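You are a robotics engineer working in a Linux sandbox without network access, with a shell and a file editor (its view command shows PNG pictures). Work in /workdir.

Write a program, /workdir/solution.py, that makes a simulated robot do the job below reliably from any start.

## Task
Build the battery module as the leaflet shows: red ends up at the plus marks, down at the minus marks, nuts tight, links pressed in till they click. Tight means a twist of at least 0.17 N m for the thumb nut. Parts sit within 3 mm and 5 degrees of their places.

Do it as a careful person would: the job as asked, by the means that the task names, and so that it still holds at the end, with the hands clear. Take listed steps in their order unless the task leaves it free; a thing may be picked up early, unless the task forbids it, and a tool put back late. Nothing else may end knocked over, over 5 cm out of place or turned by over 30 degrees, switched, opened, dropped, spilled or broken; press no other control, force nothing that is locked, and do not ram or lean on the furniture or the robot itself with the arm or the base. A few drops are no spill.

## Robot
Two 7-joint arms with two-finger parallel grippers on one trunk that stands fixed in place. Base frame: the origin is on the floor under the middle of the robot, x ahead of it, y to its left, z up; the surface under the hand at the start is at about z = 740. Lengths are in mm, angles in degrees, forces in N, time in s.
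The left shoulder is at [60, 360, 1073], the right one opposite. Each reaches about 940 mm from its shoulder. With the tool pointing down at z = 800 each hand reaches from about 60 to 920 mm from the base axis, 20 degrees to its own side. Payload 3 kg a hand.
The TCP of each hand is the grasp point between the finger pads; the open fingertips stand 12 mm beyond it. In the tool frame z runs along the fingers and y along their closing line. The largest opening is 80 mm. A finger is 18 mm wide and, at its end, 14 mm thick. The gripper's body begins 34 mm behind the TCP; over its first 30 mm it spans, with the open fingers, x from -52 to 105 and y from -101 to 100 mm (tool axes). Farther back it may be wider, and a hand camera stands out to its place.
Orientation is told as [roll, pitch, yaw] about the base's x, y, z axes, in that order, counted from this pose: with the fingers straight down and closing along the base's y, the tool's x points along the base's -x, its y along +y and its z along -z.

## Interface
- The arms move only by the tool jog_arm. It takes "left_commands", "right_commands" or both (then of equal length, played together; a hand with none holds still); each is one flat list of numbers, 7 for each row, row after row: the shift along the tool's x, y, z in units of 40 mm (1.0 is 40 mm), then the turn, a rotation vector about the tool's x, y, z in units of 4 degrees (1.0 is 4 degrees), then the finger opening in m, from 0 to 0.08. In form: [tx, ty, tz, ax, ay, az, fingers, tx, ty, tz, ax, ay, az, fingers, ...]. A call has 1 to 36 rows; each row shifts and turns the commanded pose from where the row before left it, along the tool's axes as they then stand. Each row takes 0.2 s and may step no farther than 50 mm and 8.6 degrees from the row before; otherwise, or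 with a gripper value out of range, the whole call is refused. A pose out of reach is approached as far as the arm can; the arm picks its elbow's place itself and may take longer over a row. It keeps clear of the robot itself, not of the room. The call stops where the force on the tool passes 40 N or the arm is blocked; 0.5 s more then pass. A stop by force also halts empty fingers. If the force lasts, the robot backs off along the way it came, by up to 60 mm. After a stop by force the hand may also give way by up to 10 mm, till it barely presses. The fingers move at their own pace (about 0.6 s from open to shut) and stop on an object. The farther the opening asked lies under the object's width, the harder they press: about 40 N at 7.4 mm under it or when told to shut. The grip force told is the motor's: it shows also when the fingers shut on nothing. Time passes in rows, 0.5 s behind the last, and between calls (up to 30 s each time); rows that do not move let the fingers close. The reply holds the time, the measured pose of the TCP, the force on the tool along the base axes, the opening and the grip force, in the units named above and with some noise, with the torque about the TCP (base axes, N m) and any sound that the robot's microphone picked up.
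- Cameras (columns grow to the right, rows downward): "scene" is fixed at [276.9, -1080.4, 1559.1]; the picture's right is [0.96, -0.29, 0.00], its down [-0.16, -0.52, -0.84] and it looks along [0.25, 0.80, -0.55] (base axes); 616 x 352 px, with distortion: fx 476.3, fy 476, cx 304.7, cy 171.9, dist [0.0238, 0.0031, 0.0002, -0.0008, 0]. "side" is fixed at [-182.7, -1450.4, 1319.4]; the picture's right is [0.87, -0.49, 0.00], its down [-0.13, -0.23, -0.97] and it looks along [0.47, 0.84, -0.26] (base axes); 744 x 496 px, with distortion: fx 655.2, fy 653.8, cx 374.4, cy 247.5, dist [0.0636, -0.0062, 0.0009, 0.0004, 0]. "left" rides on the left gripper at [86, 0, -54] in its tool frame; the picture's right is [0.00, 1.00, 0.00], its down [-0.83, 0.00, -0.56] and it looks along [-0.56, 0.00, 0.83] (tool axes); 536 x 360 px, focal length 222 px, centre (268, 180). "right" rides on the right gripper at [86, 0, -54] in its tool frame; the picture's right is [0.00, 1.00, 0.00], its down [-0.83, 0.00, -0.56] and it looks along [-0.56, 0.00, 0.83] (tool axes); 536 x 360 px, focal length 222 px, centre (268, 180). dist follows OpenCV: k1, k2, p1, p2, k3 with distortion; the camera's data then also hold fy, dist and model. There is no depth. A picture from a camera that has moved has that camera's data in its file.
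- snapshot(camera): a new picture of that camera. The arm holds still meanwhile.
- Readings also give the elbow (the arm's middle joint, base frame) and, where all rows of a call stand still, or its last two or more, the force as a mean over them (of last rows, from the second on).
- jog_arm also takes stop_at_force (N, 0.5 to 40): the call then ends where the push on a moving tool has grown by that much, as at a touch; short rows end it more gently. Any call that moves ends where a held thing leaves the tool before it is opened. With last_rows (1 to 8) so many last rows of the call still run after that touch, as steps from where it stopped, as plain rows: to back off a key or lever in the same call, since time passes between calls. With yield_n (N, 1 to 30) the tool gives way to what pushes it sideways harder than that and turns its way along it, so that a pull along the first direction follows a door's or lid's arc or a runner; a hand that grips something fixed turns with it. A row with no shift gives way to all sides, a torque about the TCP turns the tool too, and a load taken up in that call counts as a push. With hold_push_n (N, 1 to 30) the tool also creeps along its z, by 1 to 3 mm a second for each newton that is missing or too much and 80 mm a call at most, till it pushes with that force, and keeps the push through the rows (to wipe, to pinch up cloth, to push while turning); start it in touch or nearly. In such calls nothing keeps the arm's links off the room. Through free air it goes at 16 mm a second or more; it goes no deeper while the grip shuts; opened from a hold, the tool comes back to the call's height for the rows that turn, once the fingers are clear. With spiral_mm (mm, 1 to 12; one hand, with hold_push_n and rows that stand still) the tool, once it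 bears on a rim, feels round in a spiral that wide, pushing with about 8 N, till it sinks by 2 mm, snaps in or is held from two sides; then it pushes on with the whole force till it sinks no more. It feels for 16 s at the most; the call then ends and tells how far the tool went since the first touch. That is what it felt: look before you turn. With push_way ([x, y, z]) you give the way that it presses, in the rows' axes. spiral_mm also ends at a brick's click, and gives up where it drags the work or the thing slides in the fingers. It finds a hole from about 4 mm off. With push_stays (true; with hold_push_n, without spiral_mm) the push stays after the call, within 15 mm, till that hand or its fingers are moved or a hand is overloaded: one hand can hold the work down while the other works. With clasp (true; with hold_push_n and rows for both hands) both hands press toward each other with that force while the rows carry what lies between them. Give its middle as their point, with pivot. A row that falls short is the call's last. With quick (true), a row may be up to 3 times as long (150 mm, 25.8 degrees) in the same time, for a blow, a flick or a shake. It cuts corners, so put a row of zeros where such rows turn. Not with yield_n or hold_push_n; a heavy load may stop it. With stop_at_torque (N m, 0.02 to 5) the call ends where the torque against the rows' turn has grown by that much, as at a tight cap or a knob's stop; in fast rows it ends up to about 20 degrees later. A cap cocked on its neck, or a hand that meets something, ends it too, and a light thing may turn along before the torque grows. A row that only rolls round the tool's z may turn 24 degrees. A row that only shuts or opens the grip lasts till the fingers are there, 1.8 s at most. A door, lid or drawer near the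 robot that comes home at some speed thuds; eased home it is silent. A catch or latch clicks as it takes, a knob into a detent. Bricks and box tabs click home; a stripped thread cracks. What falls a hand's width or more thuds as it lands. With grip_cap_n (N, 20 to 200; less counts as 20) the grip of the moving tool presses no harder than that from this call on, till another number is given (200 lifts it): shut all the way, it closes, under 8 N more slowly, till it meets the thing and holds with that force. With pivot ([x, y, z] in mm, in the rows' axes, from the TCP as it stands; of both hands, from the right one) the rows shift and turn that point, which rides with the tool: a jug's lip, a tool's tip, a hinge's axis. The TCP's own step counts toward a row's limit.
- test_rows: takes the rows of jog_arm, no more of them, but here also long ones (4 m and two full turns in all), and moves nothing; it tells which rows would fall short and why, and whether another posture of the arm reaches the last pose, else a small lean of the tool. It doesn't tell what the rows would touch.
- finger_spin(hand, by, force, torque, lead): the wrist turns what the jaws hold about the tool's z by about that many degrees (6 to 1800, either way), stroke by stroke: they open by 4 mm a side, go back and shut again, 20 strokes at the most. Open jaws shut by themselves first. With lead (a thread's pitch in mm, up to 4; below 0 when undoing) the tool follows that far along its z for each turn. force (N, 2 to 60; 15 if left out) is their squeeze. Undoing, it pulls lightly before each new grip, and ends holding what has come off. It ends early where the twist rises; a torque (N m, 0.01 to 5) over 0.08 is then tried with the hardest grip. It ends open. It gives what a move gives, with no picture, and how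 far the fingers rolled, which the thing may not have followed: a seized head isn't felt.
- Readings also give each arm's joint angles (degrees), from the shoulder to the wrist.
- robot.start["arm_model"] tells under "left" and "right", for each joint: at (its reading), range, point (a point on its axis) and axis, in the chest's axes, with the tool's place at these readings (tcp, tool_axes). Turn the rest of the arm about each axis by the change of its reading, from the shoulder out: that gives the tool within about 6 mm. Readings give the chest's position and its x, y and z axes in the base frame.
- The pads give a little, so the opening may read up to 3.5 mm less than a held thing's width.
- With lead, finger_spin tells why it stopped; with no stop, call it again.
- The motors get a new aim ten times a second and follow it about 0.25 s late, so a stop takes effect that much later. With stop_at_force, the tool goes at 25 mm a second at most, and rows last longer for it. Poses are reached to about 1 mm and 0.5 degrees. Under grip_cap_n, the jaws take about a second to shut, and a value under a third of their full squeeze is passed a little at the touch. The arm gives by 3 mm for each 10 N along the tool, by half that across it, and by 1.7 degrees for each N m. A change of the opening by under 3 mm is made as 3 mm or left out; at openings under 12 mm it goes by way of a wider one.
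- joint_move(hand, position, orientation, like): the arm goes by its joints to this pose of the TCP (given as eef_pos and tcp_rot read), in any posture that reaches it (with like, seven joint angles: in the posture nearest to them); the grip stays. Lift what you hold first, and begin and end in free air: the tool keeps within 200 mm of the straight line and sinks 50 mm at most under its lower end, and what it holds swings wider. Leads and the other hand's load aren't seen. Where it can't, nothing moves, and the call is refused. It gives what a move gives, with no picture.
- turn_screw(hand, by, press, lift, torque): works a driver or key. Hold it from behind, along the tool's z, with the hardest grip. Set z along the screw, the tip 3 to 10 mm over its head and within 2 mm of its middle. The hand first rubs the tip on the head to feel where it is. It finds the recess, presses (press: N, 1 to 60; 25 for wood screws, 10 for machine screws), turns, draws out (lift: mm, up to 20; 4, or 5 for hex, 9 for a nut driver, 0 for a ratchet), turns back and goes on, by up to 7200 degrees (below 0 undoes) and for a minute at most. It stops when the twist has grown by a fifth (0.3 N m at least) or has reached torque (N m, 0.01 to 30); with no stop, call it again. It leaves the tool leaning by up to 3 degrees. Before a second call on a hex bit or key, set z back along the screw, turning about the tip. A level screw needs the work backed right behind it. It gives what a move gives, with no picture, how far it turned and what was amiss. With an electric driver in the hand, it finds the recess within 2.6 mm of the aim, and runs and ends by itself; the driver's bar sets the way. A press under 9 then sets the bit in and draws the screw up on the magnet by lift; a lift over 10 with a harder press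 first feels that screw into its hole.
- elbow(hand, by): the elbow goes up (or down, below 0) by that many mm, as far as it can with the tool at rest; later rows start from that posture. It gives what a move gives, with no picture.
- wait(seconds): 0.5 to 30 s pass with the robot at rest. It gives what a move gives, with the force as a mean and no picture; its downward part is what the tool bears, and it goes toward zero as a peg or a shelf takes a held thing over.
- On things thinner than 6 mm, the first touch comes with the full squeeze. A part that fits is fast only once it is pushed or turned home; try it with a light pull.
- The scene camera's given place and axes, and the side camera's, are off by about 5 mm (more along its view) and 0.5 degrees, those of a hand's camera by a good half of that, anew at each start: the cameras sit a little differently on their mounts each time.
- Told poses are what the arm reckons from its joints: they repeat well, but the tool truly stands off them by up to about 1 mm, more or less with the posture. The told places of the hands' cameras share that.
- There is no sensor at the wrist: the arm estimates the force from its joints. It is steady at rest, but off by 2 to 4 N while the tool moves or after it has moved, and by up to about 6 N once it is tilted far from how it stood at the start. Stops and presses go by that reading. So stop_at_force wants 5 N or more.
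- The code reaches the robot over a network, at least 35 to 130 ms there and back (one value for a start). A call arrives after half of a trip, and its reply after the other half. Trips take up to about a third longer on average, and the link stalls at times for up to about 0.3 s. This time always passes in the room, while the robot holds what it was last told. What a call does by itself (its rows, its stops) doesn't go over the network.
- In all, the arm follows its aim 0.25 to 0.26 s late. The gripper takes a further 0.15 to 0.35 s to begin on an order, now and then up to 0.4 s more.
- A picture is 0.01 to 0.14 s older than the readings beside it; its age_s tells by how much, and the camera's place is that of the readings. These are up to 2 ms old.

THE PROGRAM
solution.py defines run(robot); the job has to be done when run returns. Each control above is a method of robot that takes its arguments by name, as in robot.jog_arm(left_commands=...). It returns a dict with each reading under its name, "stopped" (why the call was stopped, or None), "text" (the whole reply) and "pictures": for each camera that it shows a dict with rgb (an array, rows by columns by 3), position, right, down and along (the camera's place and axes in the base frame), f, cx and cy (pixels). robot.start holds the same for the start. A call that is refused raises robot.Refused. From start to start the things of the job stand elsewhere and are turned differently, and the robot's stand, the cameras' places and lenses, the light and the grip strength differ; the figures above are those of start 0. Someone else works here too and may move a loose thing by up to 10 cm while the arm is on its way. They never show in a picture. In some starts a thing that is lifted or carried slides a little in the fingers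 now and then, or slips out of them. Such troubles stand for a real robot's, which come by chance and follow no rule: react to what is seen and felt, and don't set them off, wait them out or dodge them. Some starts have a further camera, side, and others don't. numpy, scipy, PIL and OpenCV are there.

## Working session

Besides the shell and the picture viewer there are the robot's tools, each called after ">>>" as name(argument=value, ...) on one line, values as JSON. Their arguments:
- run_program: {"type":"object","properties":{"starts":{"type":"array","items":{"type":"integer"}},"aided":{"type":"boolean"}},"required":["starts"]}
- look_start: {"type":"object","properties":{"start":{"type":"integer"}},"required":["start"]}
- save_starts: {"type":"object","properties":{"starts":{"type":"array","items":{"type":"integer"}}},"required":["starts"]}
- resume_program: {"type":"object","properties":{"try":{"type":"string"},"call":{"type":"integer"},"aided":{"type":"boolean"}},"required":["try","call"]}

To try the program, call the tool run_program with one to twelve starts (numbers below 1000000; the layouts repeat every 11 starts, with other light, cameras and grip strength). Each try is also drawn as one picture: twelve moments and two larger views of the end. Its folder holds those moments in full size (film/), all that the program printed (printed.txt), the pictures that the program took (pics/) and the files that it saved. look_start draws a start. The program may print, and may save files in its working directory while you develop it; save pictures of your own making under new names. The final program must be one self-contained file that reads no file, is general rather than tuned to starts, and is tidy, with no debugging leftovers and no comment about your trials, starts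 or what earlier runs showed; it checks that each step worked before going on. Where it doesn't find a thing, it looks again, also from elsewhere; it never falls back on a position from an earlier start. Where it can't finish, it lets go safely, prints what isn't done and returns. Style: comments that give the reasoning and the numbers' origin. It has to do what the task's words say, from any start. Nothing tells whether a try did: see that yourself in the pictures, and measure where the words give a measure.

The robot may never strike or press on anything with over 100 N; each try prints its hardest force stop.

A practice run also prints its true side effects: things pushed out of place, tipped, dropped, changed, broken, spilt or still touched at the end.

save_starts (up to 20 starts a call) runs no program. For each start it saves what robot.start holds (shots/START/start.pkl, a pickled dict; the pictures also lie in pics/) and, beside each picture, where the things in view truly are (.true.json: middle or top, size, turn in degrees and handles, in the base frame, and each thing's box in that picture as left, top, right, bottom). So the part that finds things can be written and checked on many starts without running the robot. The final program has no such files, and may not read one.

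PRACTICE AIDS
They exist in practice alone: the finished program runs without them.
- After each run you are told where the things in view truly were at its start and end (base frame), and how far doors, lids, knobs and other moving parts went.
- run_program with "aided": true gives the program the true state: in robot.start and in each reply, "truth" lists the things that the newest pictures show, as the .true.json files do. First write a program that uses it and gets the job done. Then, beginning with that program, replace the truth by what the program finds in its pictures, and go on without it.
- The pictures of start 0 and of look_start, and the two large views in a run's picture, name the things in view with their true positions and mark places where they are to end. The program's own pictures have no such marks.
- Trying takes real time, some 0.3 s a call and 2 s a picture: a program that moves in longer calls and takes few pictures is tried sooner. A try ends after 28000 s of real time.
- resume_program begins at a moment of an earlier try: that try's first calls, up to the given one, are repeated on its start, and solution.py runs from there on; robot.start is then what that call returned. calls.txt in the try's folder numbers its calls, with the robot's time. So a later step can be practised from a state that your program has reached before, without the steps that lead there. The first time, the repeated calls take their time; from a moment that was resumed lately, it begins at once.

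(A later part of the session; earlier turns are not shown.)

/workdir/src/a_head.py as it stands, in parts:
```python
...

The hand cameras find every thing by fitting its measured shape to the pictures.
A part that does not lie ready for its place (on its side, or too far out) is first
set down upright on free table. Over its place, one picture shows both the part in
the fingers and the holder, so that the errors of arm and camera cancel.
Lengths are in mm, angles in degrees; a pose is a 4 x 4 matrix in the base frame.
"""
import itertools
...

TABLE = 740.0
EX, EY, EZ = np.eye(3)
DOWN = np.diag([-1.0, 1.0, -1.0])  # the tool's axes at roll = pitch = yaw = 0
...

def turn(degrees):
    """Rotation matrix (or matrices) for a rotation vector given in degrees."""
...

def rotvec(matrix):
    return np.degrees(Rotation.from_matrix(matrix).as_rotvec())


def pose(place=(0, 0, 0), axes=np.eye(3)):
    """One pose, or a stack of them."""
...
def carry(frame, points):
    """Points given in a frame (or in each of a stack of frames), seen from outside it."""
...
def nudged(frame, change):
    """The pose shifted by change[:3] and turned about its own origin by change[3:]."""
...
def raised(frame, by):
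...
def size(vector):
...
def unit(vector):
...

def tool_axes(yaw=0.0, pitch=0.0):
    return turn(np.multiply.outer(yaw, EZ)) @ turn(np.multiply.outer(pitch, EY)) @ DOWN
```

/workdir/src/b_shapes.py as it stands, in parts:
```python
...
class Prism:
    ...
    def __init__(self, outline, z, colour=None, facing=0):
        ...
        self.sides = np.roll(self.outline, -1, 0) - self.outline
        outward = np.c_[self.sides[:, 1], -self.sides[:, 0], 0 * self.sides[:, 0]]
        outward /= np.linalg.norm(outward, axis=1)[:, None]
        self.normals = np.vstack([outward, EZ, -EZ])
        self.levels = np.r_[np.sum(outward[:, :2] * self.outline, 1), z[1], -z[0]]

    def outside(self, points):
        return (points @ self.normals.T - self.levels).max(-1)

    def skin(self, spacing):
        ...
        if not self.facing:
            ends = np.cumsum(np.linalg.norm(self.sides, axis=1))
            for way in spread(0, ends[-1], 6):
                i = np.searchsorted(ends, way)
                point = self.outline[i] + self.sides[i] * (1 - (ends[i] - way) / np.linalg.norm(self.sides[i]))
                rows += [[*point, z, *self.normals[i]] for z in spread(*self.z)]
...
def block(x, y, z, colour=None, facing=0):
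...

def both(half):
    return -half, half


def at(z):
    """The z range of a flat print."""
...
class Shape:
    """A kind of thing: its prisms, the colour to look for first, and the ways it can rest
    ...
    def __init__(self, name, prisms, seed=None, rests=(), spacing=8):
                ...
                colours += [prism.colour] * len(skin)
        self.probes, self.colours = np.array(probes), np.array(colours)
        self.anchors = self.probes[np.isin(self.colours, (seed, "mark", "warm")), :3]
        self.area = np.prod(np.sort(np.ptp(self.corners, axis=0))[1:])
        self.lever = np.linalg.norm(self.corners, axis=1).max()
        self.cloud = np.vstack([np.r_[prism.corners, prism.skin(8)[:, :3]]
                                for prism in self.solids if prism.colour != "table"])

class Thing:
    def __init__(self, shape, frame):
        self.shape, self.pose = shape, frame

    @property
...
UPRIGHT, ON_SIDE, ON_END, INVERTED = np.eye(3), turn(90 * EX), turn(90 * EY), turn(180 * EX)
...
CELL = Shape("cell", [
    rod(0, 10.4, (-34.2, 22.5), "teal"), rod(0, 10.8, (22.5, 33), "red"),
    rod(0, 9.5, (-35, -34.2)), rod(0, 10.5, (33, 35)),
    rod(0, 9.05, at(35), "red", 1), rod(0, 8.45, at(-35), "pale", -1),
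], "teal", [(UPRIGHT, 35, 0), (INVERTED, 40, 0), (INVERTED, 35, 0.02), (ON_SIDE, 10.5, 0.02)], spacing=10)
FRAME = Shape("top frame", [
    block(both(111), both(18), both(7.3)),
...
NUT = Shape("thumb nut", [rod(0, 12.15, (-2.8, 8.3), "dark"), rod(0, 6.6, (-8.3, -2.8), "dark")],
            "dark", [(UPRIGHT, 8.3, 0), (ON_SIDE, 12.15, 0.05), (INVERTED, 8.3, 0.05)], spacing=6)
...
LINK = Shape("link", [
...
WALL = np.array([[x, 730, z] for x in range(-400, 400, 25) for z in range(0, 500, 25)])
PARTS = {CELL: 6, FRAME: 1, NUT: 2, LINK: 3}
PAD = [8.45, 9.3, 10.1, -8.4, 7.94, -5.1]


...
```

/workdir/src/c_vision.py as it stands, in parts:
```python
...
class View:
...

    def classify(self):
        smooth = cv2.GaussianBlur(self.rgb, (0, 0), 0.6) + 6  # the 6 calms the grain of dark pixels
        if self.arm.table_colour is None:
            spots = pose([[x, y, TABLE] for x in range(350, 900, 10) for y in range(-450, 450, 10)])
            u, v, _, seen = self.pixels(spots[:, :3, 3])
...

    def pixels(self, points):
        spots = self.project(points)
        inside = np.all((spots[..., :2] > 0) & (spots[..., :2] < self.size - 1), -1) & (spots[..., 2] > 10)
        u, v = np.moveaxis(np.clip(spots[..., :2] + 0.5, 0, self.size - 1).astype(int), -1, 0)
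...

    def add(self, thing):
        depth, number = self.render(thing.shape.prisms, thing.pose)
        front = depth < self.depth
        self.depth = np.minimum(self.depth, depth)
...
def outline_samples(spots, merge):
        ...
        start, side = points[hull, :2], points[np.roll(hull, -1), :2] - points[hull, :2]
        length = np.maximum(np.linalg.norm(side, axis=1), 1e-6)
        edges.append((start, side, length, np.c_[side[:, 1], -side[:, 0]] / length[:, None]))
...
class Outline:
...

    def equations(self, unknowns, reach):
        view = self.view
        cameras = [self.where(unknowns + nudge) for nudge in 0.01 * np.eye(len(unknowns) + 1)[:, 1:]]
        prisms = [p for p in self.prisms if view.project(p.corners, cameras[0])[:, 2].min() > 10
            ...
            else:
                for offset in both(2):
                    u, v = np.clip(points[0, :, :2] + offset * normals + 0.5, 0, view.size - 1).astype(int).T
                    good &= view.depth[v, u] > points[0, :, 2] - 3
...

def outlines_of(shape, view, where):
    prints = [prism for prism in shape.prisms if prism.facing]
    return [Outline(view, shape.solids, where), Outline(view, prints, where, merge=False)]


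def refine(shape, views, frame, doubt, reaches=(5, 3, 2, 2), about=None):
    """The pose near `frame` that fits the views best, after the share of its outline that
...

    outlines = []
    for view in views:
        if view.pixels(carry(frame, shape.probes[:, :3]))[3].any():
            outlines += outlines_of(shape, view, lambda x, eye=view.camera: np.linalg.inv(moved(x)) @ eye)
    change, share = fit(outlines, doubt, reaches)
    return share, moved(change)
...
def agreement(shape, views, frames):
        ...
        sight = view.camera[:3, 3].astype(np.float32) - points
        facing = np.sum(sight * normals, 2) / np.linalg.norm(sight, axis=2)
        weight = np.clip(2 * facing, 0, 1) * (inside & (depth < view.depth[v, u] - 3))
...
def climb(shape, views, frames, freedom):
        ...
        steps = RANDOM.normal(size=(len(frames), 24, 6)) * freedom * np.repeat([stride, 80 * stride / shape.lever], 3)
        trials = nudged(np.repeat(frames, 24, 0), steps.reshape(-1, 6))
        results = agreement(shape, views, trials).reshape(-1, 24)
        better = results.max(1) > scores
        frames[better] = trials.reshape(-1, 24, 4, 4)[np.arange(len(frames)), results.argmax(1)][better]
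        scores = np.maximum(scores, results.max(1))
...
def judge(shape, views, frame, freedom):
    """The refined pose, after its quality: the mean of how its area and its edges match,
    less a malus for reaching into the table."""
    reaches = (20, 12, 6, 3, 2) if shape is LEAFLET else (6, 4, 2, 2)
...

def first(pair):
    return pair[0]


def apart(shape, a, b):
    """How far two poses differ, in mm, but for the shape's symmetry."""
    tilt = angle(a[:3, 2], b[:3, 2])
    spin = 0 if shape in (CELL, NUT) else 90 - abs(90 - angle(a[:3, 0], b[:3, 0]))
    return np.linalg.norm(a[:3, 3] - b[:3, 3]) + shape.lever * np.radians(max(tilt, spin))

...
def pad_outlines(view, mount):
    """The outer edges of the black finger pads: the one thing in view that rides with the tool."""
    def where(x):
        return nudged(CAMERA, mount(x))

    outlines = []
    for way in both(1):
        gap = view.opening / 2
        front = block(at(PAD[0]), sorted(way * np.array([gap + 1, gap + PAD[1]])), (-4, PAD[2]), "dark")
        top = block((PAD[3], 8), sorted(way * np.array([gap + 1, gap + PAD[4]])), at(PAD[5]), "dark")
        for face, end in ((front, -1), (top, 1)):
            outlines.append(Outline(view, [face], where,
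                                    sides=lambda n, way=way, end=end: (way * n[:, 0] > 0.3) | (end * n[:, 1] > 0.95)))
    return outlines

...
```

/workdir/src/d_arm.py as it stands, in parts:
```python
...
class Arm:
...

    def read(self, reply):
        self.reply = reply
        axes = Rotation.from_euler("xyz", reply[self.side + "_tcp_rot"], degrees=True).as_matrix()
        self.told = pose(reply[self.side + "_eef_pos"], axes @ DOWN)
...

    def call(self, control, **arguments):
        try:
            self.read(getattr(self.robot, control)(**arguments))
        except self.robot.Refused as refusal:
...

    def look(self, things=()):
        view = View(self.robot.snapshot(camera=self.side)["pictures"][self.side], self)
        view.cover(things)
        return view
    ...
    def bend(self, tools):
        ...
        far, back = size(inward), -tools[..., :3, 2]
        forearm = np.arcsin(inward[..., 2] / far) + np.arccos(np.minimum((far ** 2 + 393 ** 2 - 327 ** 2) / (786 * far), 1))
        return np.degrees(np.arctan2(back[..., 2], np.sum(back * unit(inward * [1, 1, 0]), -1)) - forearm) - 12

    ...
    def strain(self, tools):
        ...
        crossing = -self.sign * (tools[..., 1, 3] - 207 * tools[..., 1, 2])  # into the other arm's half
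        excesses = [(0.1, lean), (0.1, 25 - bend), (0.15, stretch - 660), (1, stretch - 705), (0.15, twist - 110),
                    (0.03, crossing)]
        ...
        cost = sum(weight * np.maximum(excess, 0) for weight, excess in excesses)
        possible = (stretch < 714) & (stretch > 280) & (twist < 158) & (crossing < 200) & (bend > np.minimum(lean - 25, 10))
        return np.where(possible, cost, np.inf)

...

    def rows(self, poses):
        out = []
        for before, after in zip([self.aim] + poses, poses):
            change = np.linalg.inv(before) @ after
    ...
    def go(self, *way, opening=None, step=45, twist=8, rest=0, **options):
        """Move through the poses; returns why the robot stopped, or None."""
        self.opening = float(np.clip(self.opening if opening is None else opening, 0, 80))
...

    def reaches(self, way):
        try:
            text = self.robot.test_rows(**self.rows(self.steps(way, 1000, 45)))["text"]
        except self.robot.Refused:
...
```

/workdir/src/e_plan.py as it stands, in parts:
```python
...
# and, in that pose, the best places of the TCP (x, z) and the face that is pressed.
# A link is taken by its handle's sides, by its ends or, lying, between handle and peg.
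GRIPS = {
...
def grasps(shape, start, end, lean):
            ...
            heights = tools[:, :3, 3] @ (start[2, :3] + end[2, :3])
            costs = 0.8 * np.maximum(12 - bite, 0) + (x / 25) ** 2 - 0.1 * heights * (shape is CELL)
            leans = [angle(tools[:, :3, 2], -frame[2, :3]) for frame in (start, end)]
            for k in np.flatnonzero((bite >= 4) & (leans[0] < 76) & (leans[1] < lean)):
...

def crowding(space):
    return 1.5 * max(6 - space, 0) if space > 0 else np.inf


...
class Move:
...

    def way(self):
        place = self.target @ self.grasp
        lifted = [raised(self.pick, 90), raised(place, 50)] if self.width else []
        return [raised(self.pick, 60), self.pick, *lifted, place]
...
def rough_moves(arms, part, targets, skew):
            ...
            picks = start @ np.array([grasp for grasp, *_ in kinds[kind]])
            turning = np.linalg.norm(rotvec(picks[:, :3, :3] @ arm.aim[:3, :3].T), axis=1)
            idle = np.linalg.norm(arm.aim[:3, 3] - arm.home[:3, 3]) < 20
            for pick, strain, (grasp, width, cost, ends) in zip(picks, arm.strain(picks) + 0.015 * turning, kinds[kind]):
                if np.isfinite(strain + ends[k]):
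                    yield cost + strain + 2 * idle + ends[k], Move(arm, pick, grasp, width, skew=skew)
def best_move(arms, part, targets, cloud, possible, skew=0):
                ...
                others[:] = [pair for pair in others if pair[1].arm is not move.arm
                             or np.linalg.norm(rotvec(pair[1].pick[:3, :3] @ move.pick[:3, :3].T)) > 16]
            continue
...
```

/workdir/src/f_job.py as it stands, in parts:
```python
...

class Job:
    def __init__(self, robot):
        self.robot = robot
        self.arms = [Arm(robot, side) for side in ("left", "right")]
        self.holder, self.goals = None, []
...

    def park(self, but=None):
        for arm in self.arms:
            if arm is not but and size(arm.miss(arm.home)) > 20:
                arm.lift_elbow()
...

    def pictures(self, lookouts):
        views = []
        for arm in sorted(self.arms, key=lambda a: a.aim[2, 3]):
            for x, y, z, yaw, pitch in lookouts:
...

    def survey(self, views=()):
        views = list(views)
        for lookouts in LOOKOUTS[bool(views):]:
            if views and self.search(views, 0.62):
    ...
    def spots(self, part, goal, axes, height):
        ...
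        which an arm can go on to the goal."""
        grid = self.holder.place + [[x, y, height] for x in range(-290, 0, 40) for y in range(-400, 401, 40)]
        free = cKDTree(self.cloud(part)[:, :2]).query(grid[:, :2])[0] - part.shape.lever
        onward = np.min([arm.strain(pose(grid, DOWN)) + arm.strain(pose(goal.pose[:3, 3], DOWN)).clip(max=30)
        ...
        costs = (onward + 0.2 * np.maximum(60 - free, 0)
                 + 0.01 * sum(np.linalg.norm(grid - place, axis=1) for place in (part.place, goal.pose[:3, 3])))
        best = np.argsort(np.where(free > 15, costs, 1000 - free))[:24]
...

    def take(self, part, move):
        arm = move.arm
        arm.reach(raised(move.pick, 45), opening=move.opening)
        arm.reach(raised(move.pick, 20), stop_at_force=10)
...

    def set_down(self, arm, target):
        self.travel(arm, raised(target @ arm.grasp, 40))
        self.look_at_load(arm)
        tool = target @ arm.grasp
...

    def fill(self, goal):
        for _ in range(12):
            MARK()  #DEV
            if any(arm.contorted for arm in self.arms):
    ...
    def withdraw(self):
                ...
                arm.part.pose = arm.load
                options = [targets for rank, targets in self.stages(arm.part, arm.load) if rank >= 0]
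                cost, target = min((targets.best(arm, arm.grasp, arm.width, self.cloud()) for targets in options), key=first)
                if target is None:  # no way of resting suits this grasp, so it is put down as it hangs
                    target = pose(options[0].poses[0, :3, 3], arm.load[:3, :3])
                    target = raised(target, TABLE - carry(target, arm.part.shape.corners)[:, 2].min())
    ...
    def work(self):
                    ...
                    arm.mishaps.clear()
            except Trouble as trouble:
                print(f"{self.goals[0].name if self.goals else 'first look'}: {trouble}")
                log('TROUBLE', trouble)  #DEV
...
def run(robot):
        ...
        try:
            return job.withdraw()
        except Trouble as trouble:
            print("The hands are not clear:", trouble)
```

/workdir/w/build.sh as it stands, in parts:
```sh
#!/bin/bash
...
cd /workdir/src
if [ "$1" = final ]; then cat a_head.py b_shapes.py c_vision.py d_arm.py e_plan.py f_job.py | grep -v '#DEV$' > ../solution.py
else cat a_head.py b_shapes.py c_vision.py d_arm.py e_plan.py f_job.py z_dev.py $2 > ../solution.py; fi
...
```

```bash
cd /workdir; cp -r src src_025; python3 - <<'E'
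import sys; sys.path.insert(0,'w'); from sub import sub
# --- head
sub('a_head.py','''The hand cameras find every thing by fitting its measured shape to the pictures.
A part that does not lie ready for its place (on its side, or too far out) is first
set down upright on free table. Over its place, one picture shows both the part in
the fingers and the holder, so that the errors of arm and camera cancel.
Lengths are in mm, angles in degrees; a pose is a 4 x 4 matrix in the base frame.
''','''The hand cameras are calibrated on the finger pads and the holder's marks, and then find
every thing by fitting its measured shape to their pictures. Each part is looked at again just
before it is taken, in the fingers, and in its seat. One that does not lie ready for its seat
(on its side, or too far out) is first set down upright on free table. After any trouble, such
as a part that slips out, the hands withdraw and look at everything anew.

Lengths are in mm, angles in degrees; a pose is a 4 x 4 matrix in the base frame.
''')
sub('a_head.py','''TABLE = 740.0
''','''TABLE = 740.0  # the height of the bench top
''')
sub('a_head.py','''def turn(degrees):''','''def first(pair):
    return pair[0]


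def both(half):
    return -half, half


def turn(degrees):''')
sub('a_head.py','''def rotvec(matrix):
''','''def rotvec(matrix):
    """The inverse of turn."""
''')
sub('a_head.py','''def tool_axes(yaw=0.0, pitch=0.0):
''','''def tool_axes(yaw=0.0, pitch=0.0):
    """The axes of a tool that points down, but for a pitch about its closing line."""
''')
sub('c_vision.py','''def first(pair):
    return pair[0]


''','')
sub('b_shapes.py','''def both(half):
    return -half, half


''','')
# --- shapes
sub('b_shapes.py','''        outward /= np.linalg.norm(outward, axis=1)[:, None]
        self.normals = np.vstack([outward, EZ, -EZ])
''','''        self.normals = np.vstack([outward, EZ, -EZ])
''')
sub('b_shapes.py','''        outward = np.c_[self.sides[:, 1], -self.sides[:, 0], 0 * self.sides[:, 0]]''','''        outward = unit(np.c_[self.sides[:, 1], -self.sides[:, 0], 0 * self.sides[:, 0]])''')
sub('b_shapes.py','''    def outside(self, points):
''','''    def outside(self, points):
        """How far each point lies outside (below 0: inside)."""
''')
sub('b_shapes.py','np.cumsum(np.linalg.norm(self.sides, axis=1))','np.cumsum(size(self.sides))')
sub('b_shapes.py','np.linalg.norm(self.sides[i])','size(self.sides[i])')
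sub('b_shapes.py','''        self.probes, self.colours = np.array(probes), np.array(colours)
        self.anchors = self.probes[np.isin(self.colours, (seed, "mark", "warm")), :3]
        self.area = np.prod(np.sort(np.ptp(self.corners, axis=0))[1:])
        self.lever = np.linalg.norm(self.corners, axis=1).max()
''','''        self.probes, self.colours = np.array(probes), np.array(colours)  # where pictures are tested
        self.anchors = self.probes[np.isin(self.colours, (seed, "mark", "warm")), :3]  # those in the seed colour
        self.area = np.prod(np.sort(np.ptp(self.corners, axis=0))[1:])  # of its largest side
        self.lever = size(self.corners).max()
''')
sub('b_shapes.py','''class Thing:
''','''class Thing:
    """A shape at a pose. Its cloud of surface points is what the hands must keep clear of."""

''')
sub('b_shapes.py','''FRAME = Shape("top frame", [''','''# The frame's underside has wide recesses for the cells; its top has narrow holes for the links.
FRAME = Shape("top frame", [''')
sub('b_shapes.py','''PARTS = {CELL: 6, FRAME: 1, NUT: 2, LINK: 3}
PAD = [8.45, 9.3, 10.1, -8.4, 7.94, -5.1]
''','''PARTS = {CELL: 6, FRAME: 1, NUT: 2, LINK: 3}
''')
# --- vision
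sub('c_vision.py','''    """The outer edges of the black finger pads: the one thing in view that rides with the tool."""
    def where(x):
        return nudged(CAMERA, mount(x))

    outlines = []
    for way in both(1):
        gap = view.opening / 2
        front = block(at(PAD[0]), sorted(way * np.array([gap + 1, gap + PAD[1]])), (-4, PAD[2]), "dark")
        top = block((PAD[3], 8), sorted(way * np.array([gap + 1, gap + PAD[4]])), at(PAD[5]), "dark")
        for face, end in ((front, -1), (top, 1)):
            outlines.append(Outline(view, [face], where,
                                    sides=lambda n, way=way, end=end: (way * n[:, 0] > 0.3) | (end * n[:, 1] > 0.95)))
''','''    """The outer edges of the black finger pads: the one thing in view that rides with the tool.
    The camera sees a pad's front and top; their sizes are as measured in the tool frame."""
    def where(x):
        return nudged(CAMERA, mount(x))

    outlines, gap = [], view.opening / 2
    for way in both(1):
        front = block(at(8.45), sorted(way * np.array([gap + 1, gap + 9.3])), (-4, 10.1), "dark")
        top = block((-8.4, 8), sorted(way * np.array([gap + 1, gap + 7.94])), at(-5.1), "dark")
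        for side, end in ((front, -1), (top, 1)):
            outlines.append(Outline(view, [side], where,
                                    sides=lambda n, way=way, end=end: (way * n[:, 0] > 0.3) | (end * n[:, 1] > 0.95)))
''')
sub('c_vision.py','''    def classify(self):
''','''    def classify(self):
        """Rate each pixel, from 0 to 1, for each colour class. Light and colour cast change, so the
        bounds are logarithms of ratios to the table, set between the things' measured colours."""
''')
sub('c_vision.py','''    def pixels(self, points):
''','''    def pixels(self, points):
        """The nearest pixel (column, row) of each point, its depth, and whether it is in view."""
''')
sub('c_vision.py','''    def add(self, thing):
''','''    def add(self, thing):
        """Let a thing hide what is behind it, and claim the pixels of its colours."""
''')
sub('c_vision.py','np.maximum(np.linalg.norm(side, axis=1), 1e-6)','np.maximum(size(side), 1e-6)')
sub('c_vision.py','''    def equations(self, unknowns, reach):
''','''    def equations(self, unknowns, reach):
        """For each sample: how it moves with each unknown, a 1, and how far off the edge lies."""
''')
sub('c_vision.py','''                for offset in both(2):
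                    u, v = np.clip(points[0, :, :2] + offset * normals + 0.5, 0, view.size - 1).astype(int).T''','''                for aside in both(2):  # neither side of the edge may be hidden
                    u, v = np.clip(points[0, :, :2] + aside * normals + 0.5, 0, view.size - 1).astype(int).T''')
sub('c_vision.py',' / np.linalg.norm(sight, axis=2)',' / size(sight)')
sub('c_vision.py','''        trials = nudged(np.repeat(frames, 24, 0), steps.reshape(-1, 6))
        results = agreement(shape, views, trials).reshape(-1, 24)''','''        variants = nudged(np.repeat(frames, 24, 0), steps.reshape(-1, 6))
        results = agreement(shape, views, variants).reshape(-1, 24)''')
sub('c_vision.py','frames[better] = trials.reshape','frames[better] = variants.reshape')
sub('c_vision.py','np.linalg.norm(a[:3, 3] - b[:3, 3]) + shape.lever','size(a[:3, 3] - b[:3, 3]) + shape.lever')
sub('c_vision.py','''    less a malus for reaching into the table."""''','''    less a malus for reaching into the table. A true pose gets about 0.7 to 0.9, a false one
    seldom over 0.5; the bars for quality are set by that."""''')
sub('c_vision.py','''def outlines_of(shape, view, where):
    prints = [prism for prism in shape.prisms if prism.facing]
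    return [Outline(view, shape.solids, where), Outline(view, prints, where, merge=False)]


''','')
sub('c_vision.py','''    outlines = []
    for view in views:
        if view.pixels(carry(frame, shape.probes[:, :3]))[3].any():
            outlines += outlines_of(shape, view, lambda x, eye=view.camera: np.linalg.inv(moved(x)) @ eye)
''','''    outlines, prints = [], [prism for prism in shape.prisms if prism.facing]
    for view in views:
        def where(x, camera=view.camera):
            return np.linalg.inv(moved(x)) @ camera

        if view.pixels(carry(frame, shape.probes[:, :3]))[3].any():
            outlines += [Outline(view, shape.solids, where), Outline(view, prints, where, merge=False)]
''')
# --- arm
sub('d_arm.py','''        forearm = np.arcsin(inward[..., 2] / far) + np.arccos(np.minimum((far ** 2 + 393 ** 2 - 327 ** 2) / (786 * far), 1))
''','''        cosine = (far ** 2 + 393 ** 2 - 327 ** 2) / (2 * 393 * far)
        forearm = np.arcsin(inward[..., 2] / far) + np.arccos(np.minimum(cosine, 1))
''')
sub('d_arm.py','''        possible = (stretch < 714) & (stretch > 280) & (twist < 158) & (crossing < 200) & (bend > np.minimum(lean - 25, 10))
        return np.where(possible, cost, np.inf)''','''        in_range = (stretch < 714) & (stretch > 280) & (twist < 158) & (crossing < 200)
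        return np.where(in_range & (bend > np.minimum(lean - 25, 10)), cost, np.inf)''')
sub('d_arm.py','''        excesses = [(0.1, lean),''','''        # Each excess over what is comfortable, after its weight.
        excesses = [(0.1, lean),''')
sub('d_arm.py','''    def read(self, reply):
''','''    def read(self, reply):
        """Take in the readings of a reply."""
''')
sub('d_arm.py','''    def call(self, control, **arguments):
''','''    def call(self, control, **arguments):
        """Use one of the robot's controls; returns why it stopped, or None."""
''')
sub('d_arm.py','''    def look(self, things=()):
''','''    def look(self, things=()):
        """A new picture, in which these things are known to stand."""
''')
sub('d_arm.py','''    def rows(self, poses):
''','''    def rows(self, poses):
        """The argument of jog_arm that leads through the poses, in its units of 40 mm and 4 degrees."""
''')
sub('d_arm.py','''        """Move through the poses; returns why the robot stopped, or None."""''','''        """Move through the poses, then rest for so many rows; returns why the robot stopped, or None.
        A row may step 50 mm and 8.6 degrees, and a call has 36 of them at most."""''')
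sub('d_arm.py','''    def reaches(self, way):
''','''    def reaches(self, way):
        """Whether the robot itself deems a way in reach."""
''')
# --- plan
sub('e_plan.py','''# A link is taken by its handle's sides, by its ends or, lying, between handle and peg.''','''# A cell is taken by its sides or ends, the frame by its edges or, on edge, by its faces,
# and a link by its handle's sides, by its ends or, lying, between handle and peg.''')
sub('e_plan.py','''def crowding(space):
''','''def crowding(space):
    """The cost of having less than 6 mm of room to spare."""
''')
sub('e_plan.py','''    def way(self):
''','''    def way(self):
        """The corners of the tool's way, to test its reach."""
''')
sub('e_plan.py','''            turning = np.linalg.norm(rotvec(picks[:, :3, :3] @ arm.aim[:3, :3].T), axis=1)
            idle = np.linalg.norm(arm.aim[:3, 3] - arm.home[:3, 3]) < 20
            for pick, strain, (grasp, width, cost, ends) in zip(picks, arm.strain(picks) + 0.015 * turning, kinds[kind]):
''','''            strains = arm.strain(picks) + 0.015 * size(rotvec(picks[:, :3, :3] @ arm.aim[:3, :3].T))
            idle = size(arm.aim[:3, 3] - arm.home[:3, 3]) < 20  # a change of arms takes time
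            for pick, strain, (grasp, width, cost, ends) in zip(picks, strains, kinds[kind]):
''')
sub('e_plan.py','np.linalg.norm(rotvec(pair[1].pick[:3, :3] @ move.pick[:3, :3].T))','size(rotvec(pair[1].pick[:3, :3] @ move.pick[:3, :3].T))')
sub('e_plan.py','''            costs = 0.8 * np.maximum(12 - bite, 0) + (x / 25) ** 2 - 0.1 * heights * (shape is CELL)
''','''            # Best are a full bite, the middle of a long part, and the top of a cell, which stays clear of the others.
            costs = 0.8 * np.maximum(12 - bite, 0) + (x / 25) ** 2 - 0.1 * heights * (shape is CELL)
''')
# --- job
sub('f_job.py','''        grid = self.holder.place + [[x, y, height] for x in range(-290, 0, 40) for y in range(-400, 401, 40)]
''','''        grid = self.holder.place + [[x, y, height] for x in range(-290, 0, 40) for y in range(-400, 401, 40)]
''')
sub('f_job.py','np.linalg.norm(grid - place, axis=1)','size(grid - place)')
sub('f_job.py','''                options = [targets for rank, targets in self.stages(arm.part, arm.load) if rank >= 0]
                cost, target = min((targets.best(arm, arm.grasp, arm.width, self.cloud()) for targets in options), key=first)
''','''                options = [targets for rank, targets in self.stages(arm.part, arm.load) if rank >= 0]
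                cloud = self.cloud()
                _, target = min((targets.best(arm, arm.grasp, arm.width, cloud) for targets in options), key=first)
''')
sub('f_job.py','''class Job:
''','''class Job:
    """What is known of the bench, and the steps that build the module."""

''')
sub('f_job.py','''    def park(self, but=None):
''','''    def park(self, but=None):
        """Bring the hands home."""
''')
sub('f_job.py','''    def pictures(self, lookouts):
''','''    def pictures(self, lookouts):
        """Look from these places with each hand, the one that is at the work first."""
''')
sub('f_job.py','''    def survey(self, views=()):
''','''    def survey(self, views=()):
        """Find the loose parts, from further lookouts if one is missing or doubtful."""
''')
sub('f_job.py','''    def take(self, part, move):
''','''    def take(self, part, move):
        """Come down round the part, ready to stop at a touch, and grip it; the width tells a miss."""
''')
sub('f_job.py','''    def set_down(self, arm, target):
''','''    def set_down(self, arm, target):
        """Put the held part on the table, feeling for the touch."""
''')
sub('f_job.py','''    def fill(self, goal):
''','''    def fill(self, goal):
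        """Move parts until one sits in this seat."""
''')
sub('f_job.py','''            except Trouble as trouble:
                print(f"{self.goals[0].name if''','''            except (Trouble, ValueError) as trouble:  # a fit to a useless picture may raise the latter
                print(f"{self.goals[0].name if''')
sub('f_job.py','''            return job.withdraw()
        except Trouble as trouble:''','''            return job.withdraw()
        except (Trouble, ValueError) as trouble:''')
E
awk 'length>120{print FILENAME": "FNR": "length}' src/[a-f]_*.py; w/build.sh final; python3 -m pyflakes solution.py 2>&1 | head; grep -n "linalg.norm" solution.py; grep -n -i -E "#.*(trial|earlier|run |runs|seed|test)" solution.py
```

```text
src/c_vision.py: 461: 143
src/f_job.py: 381: 133
1730 ../solution.py
python3.13: No module named pyflakes
73:    return np.linalg.norm(vector, axis=-1)
178:        self.probes, self.colours = np.array(probes), np.array(colours)  # where pictures are tested
179:        self.anchors = self.probes[np.isin(self.colours, (seed, "mark", "warm")), :3]  # those in the seed colour
897:        pace = max(size(shift + 4 * bow), size(shift - 4 * bow))  # a bow is run fastest at its ends
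```

```bash
cd /workdir; sed -i "s/^_P = .*/_P = {'cell': (0.25, 3), 'top frame': (0.15, 1), 'thumb nut': (0.3, 1), 'link': (0.15, 1)}/" w/tail_drop.py; cat w/tail_drop.py > w/tail_drop2.py; cat >> w/tail_drop2.py <<'E'

_survey = Job.survey; _STAGED = []
def _stage_survey(job, views=()):
    _survey(job, views)
    if _STAGED: return
    _STAGED.append(1)
    if int(job.robot.start['pictures']['right']['rgb'].sum()) % 5 > 1: return
    keep = _P['top frame']; _P['top frame'] = (0, 0)
    try:
        part = next(p for p in job.loose if p.shape is FRAME); goal = job.goals[6]
        for axes, height in ((ON_END, 111), (ON_SIDE, 18)):
            move = None
            for spin in (0, 180):
                targets = job.spots(part, goal, axes @ turn(spin * EZ), height)
                move = move or best_move(job.arms, part, targets, job.cloud(part), lambda m: (job.park(but=m.arm), m.arm.reaches(m.way()))[1])
            if not move: print('no staging move'); break
            LOGMOVE(move, part, False)
            job.travel(move.arm, raised(move.pick, 45), move.opening); job.look_closely(move.arm, part); move.follow(part, job.cloud(part))
            job.take(part, move); job.set_down(move.arm, move.target)
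        else: print('frame staged on its side')
    except Trouble as t: print('staging:', t)
    _P['top frame'] = keep
    job.withdraw(); _survey(job)
Job.survey = _stage_survey
E
w/build.sh dev ../w/tail_drop2.py; export OMP_NUM_THREADS=1 OPENBLAS_NUM_THREADS=1; cat w/reg.py | head -40; python3 w/dry.py 3 | tail -5
```

```text
1900 ../solution.py
import sys,time,pickle,glob
sys.path.insert(0,'/workdir/w'); from rec import truth
from show import montage
exec(''.join(open('/workdir/src/'+f).read() for f in ('a_head.py','b_shapes.py','c_vision.py','d_arm.py','e_plan.py','f_job.py')))
np.set_printoptions(precision=1,suppress=True,linewidth=170)
L=[]
DBG=lambda *a:L.append(a)
log=LOGSURVEY=lambda *a:0
class A: pass
SH={s.name:s for s in (CELL,FRAME,NUT,LINK,RACK,LEAFLET,holder_shape(np.where([0,1,0,1,0,1],'red','white')))}
def view(run,n):
    d=pickle.load(open(f'/workdir/runs/{run}/d{n:03d}.pkl','rb'))
    a=A(); a.width=d['width']; a.mount=d['mount']; a.bias=d['bias']; a.table_colour=d['table']; a.told=np.eye(4); a.side=d['side']
    v=View(d['pic'],a); v.d=d; v.things=[Thing(SH[n],p) for n,p in d['things']]
    return v
def surveys(run):
    """lists of picture numbers that belong to one search"""
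    out=[];last=None
    for f in sorted(glob.glob(f'/workdir/runs/{run}/v*_survey.jpg')):
        n=int(f.split('/')[-1][1:4]); d=pickle.load(open(f'/workdir/runs/{run}/d{n:03d}.pkl','rb'))
        key=pickle.dumps(d['things'])
        if key!=last: out.append([])
        out[-1].append(n); last=key
    return out
def draw(v,things,sc=1):
    im=cv2.resize(np.ascontiguousarray(v.rgb[:,:,::-1]).astype(np.uint8),None,fx=sc,fy=sc,interpolation=cv2.INTER_CUBIC)
    for t in things:
        eye=np.linalg.inv(t.pose)@v.camera
        for p in t.shape.prisms:
            q=v.project(carry(t.pose,p.corners))
            if q[:,2].min()<10 or p.facing*(eye[2,3]-p.z[0])<0: continue
            h=cv2.convexHull(((q[:,:2]+.5)*sc-.5).astype(np.float32))
            cv2.polylines(im,[np.round(h*16).astype(np.int32)],True,(0,255,0),1,cv2.LINE_AA,4)
    return cv2.rotate(im,cv2.ROTATE_180)
def job_of(v,built=0):
    job=Job.__new__(Job); T=v.things
    job.holder=T[0]; job.scenery=[t for t in T if t.shape is LEAFLET]; job.loose=[]
    job.list_goals(np.array([0,1,0,1,0,1],bool))
    job.built=[Thing(g.shape,g.pose) for g in job.goals[:built]]; job.goals=job.goals[built:]
    return job
link 3-4   r [ 684. -126.  754.] l0 y38 o16 -> tab link [ 654. -120.  754.] l0 y0 z816/6 0.3+0.1s
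link 3-4   r [ 641. -132.  757.] l33v y90 o16 -> tab link [ 636. -152.  763.] l57^ y120 z818/13 0.4+0.1s
link 3-4   r [ 641. -160.  762.] l3v y30 o16 -> SEAT [770.  -0. 846.] l3v y90 z886/14 0.4+0.1s
link 5-6   r [ 706. -232.  757.] l27v y-30 o16 -> tab link [ 646. -168.  768.] l63^ y-60 z808/13 0.5+0.1s
link 5-6   r [ 641. -160.  762.] l3v y30 o16 -> SEAT [770. -52. 847.] l3v y90 z887/12 0.4+0.1s
```

```bash
cd /workdir; export OMP_NUM_THREADS=1 OPENBLAS_NUM_THREADS=1; sed -n 40,80p w/reg.py; timeout 500 python3 w/reg.py 025_start44 025_start48 025_start52 2>&1 | tail -20
```

```text
    return job
def first_search(run,s):
    V=[view(run,n) for n in surveys(run)[0]]
    job=job_of(V[0]); t=time.time(); L.clear(); ok=job.search(V)
    txt=''
    for sh in (FRAME,RACK,CELL,LINK,NUT):
        f=[x for x in job.things() if x.shape is sh]; T=[x for x in truth(s) if sh.name.split()[-1] in x['name'].split()[-1]]
        txt+=f' | {sh.name.split()[-1]} {len(f)}'
        for th in f if T else ():
            x=min(T,key=lambda x:np.linalg.norm(x['centre']-th.place)); e=np.linalg.norm(x['centre']-th.place); dt=angle(th.pose[:3,2],EZ)-x['tilt']
            if e>3 or abs(dt)>8: txt+=f' [{e:.0f}mm t{dt:.0f} at {th.place.round()}]'
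        txt+=' q'+','.join('%.2f'%l[1] for l in L if l[0]==sh.name and len(l)>3)[:60].replace('0.','.')
    print(run,ok,'%.0fs'%(time.time()-t),txt,flush=True)
    return V,job
if __name__=='__main__':
    for a in sys.argv[1:]:
        V,job=first_search(a,int(a.split('start')[1])%11)
    montage([draw(v,job.things()) for v in V],4)
025_start44 True 23s  | frame 1 q.28,.94 | rack 2 q.76,.73 | cell 6 q.84,.79,.78,.76,.80,.86 | link 3 q.82,.80,.83 | nut 2 q.86,.87
025_start48 True 19s  | frame 1 q.84 | rack 2 q.63,.68,.34,.37,.42,.39,.30,.36,.30,.42 | cell 6 q.81,.77,.73,.76,.75,.73 | link 3 q.82,.78,.80 | nut 2 q.79,.83
025_start52 True 18s  | frame 1 q.96 | rack 2 q.70,.71 | cell 6 q.87,.86,.90,.87,.84,.86 | link 3 q.82,.86,.87 | nut 2 q.92,.93
```

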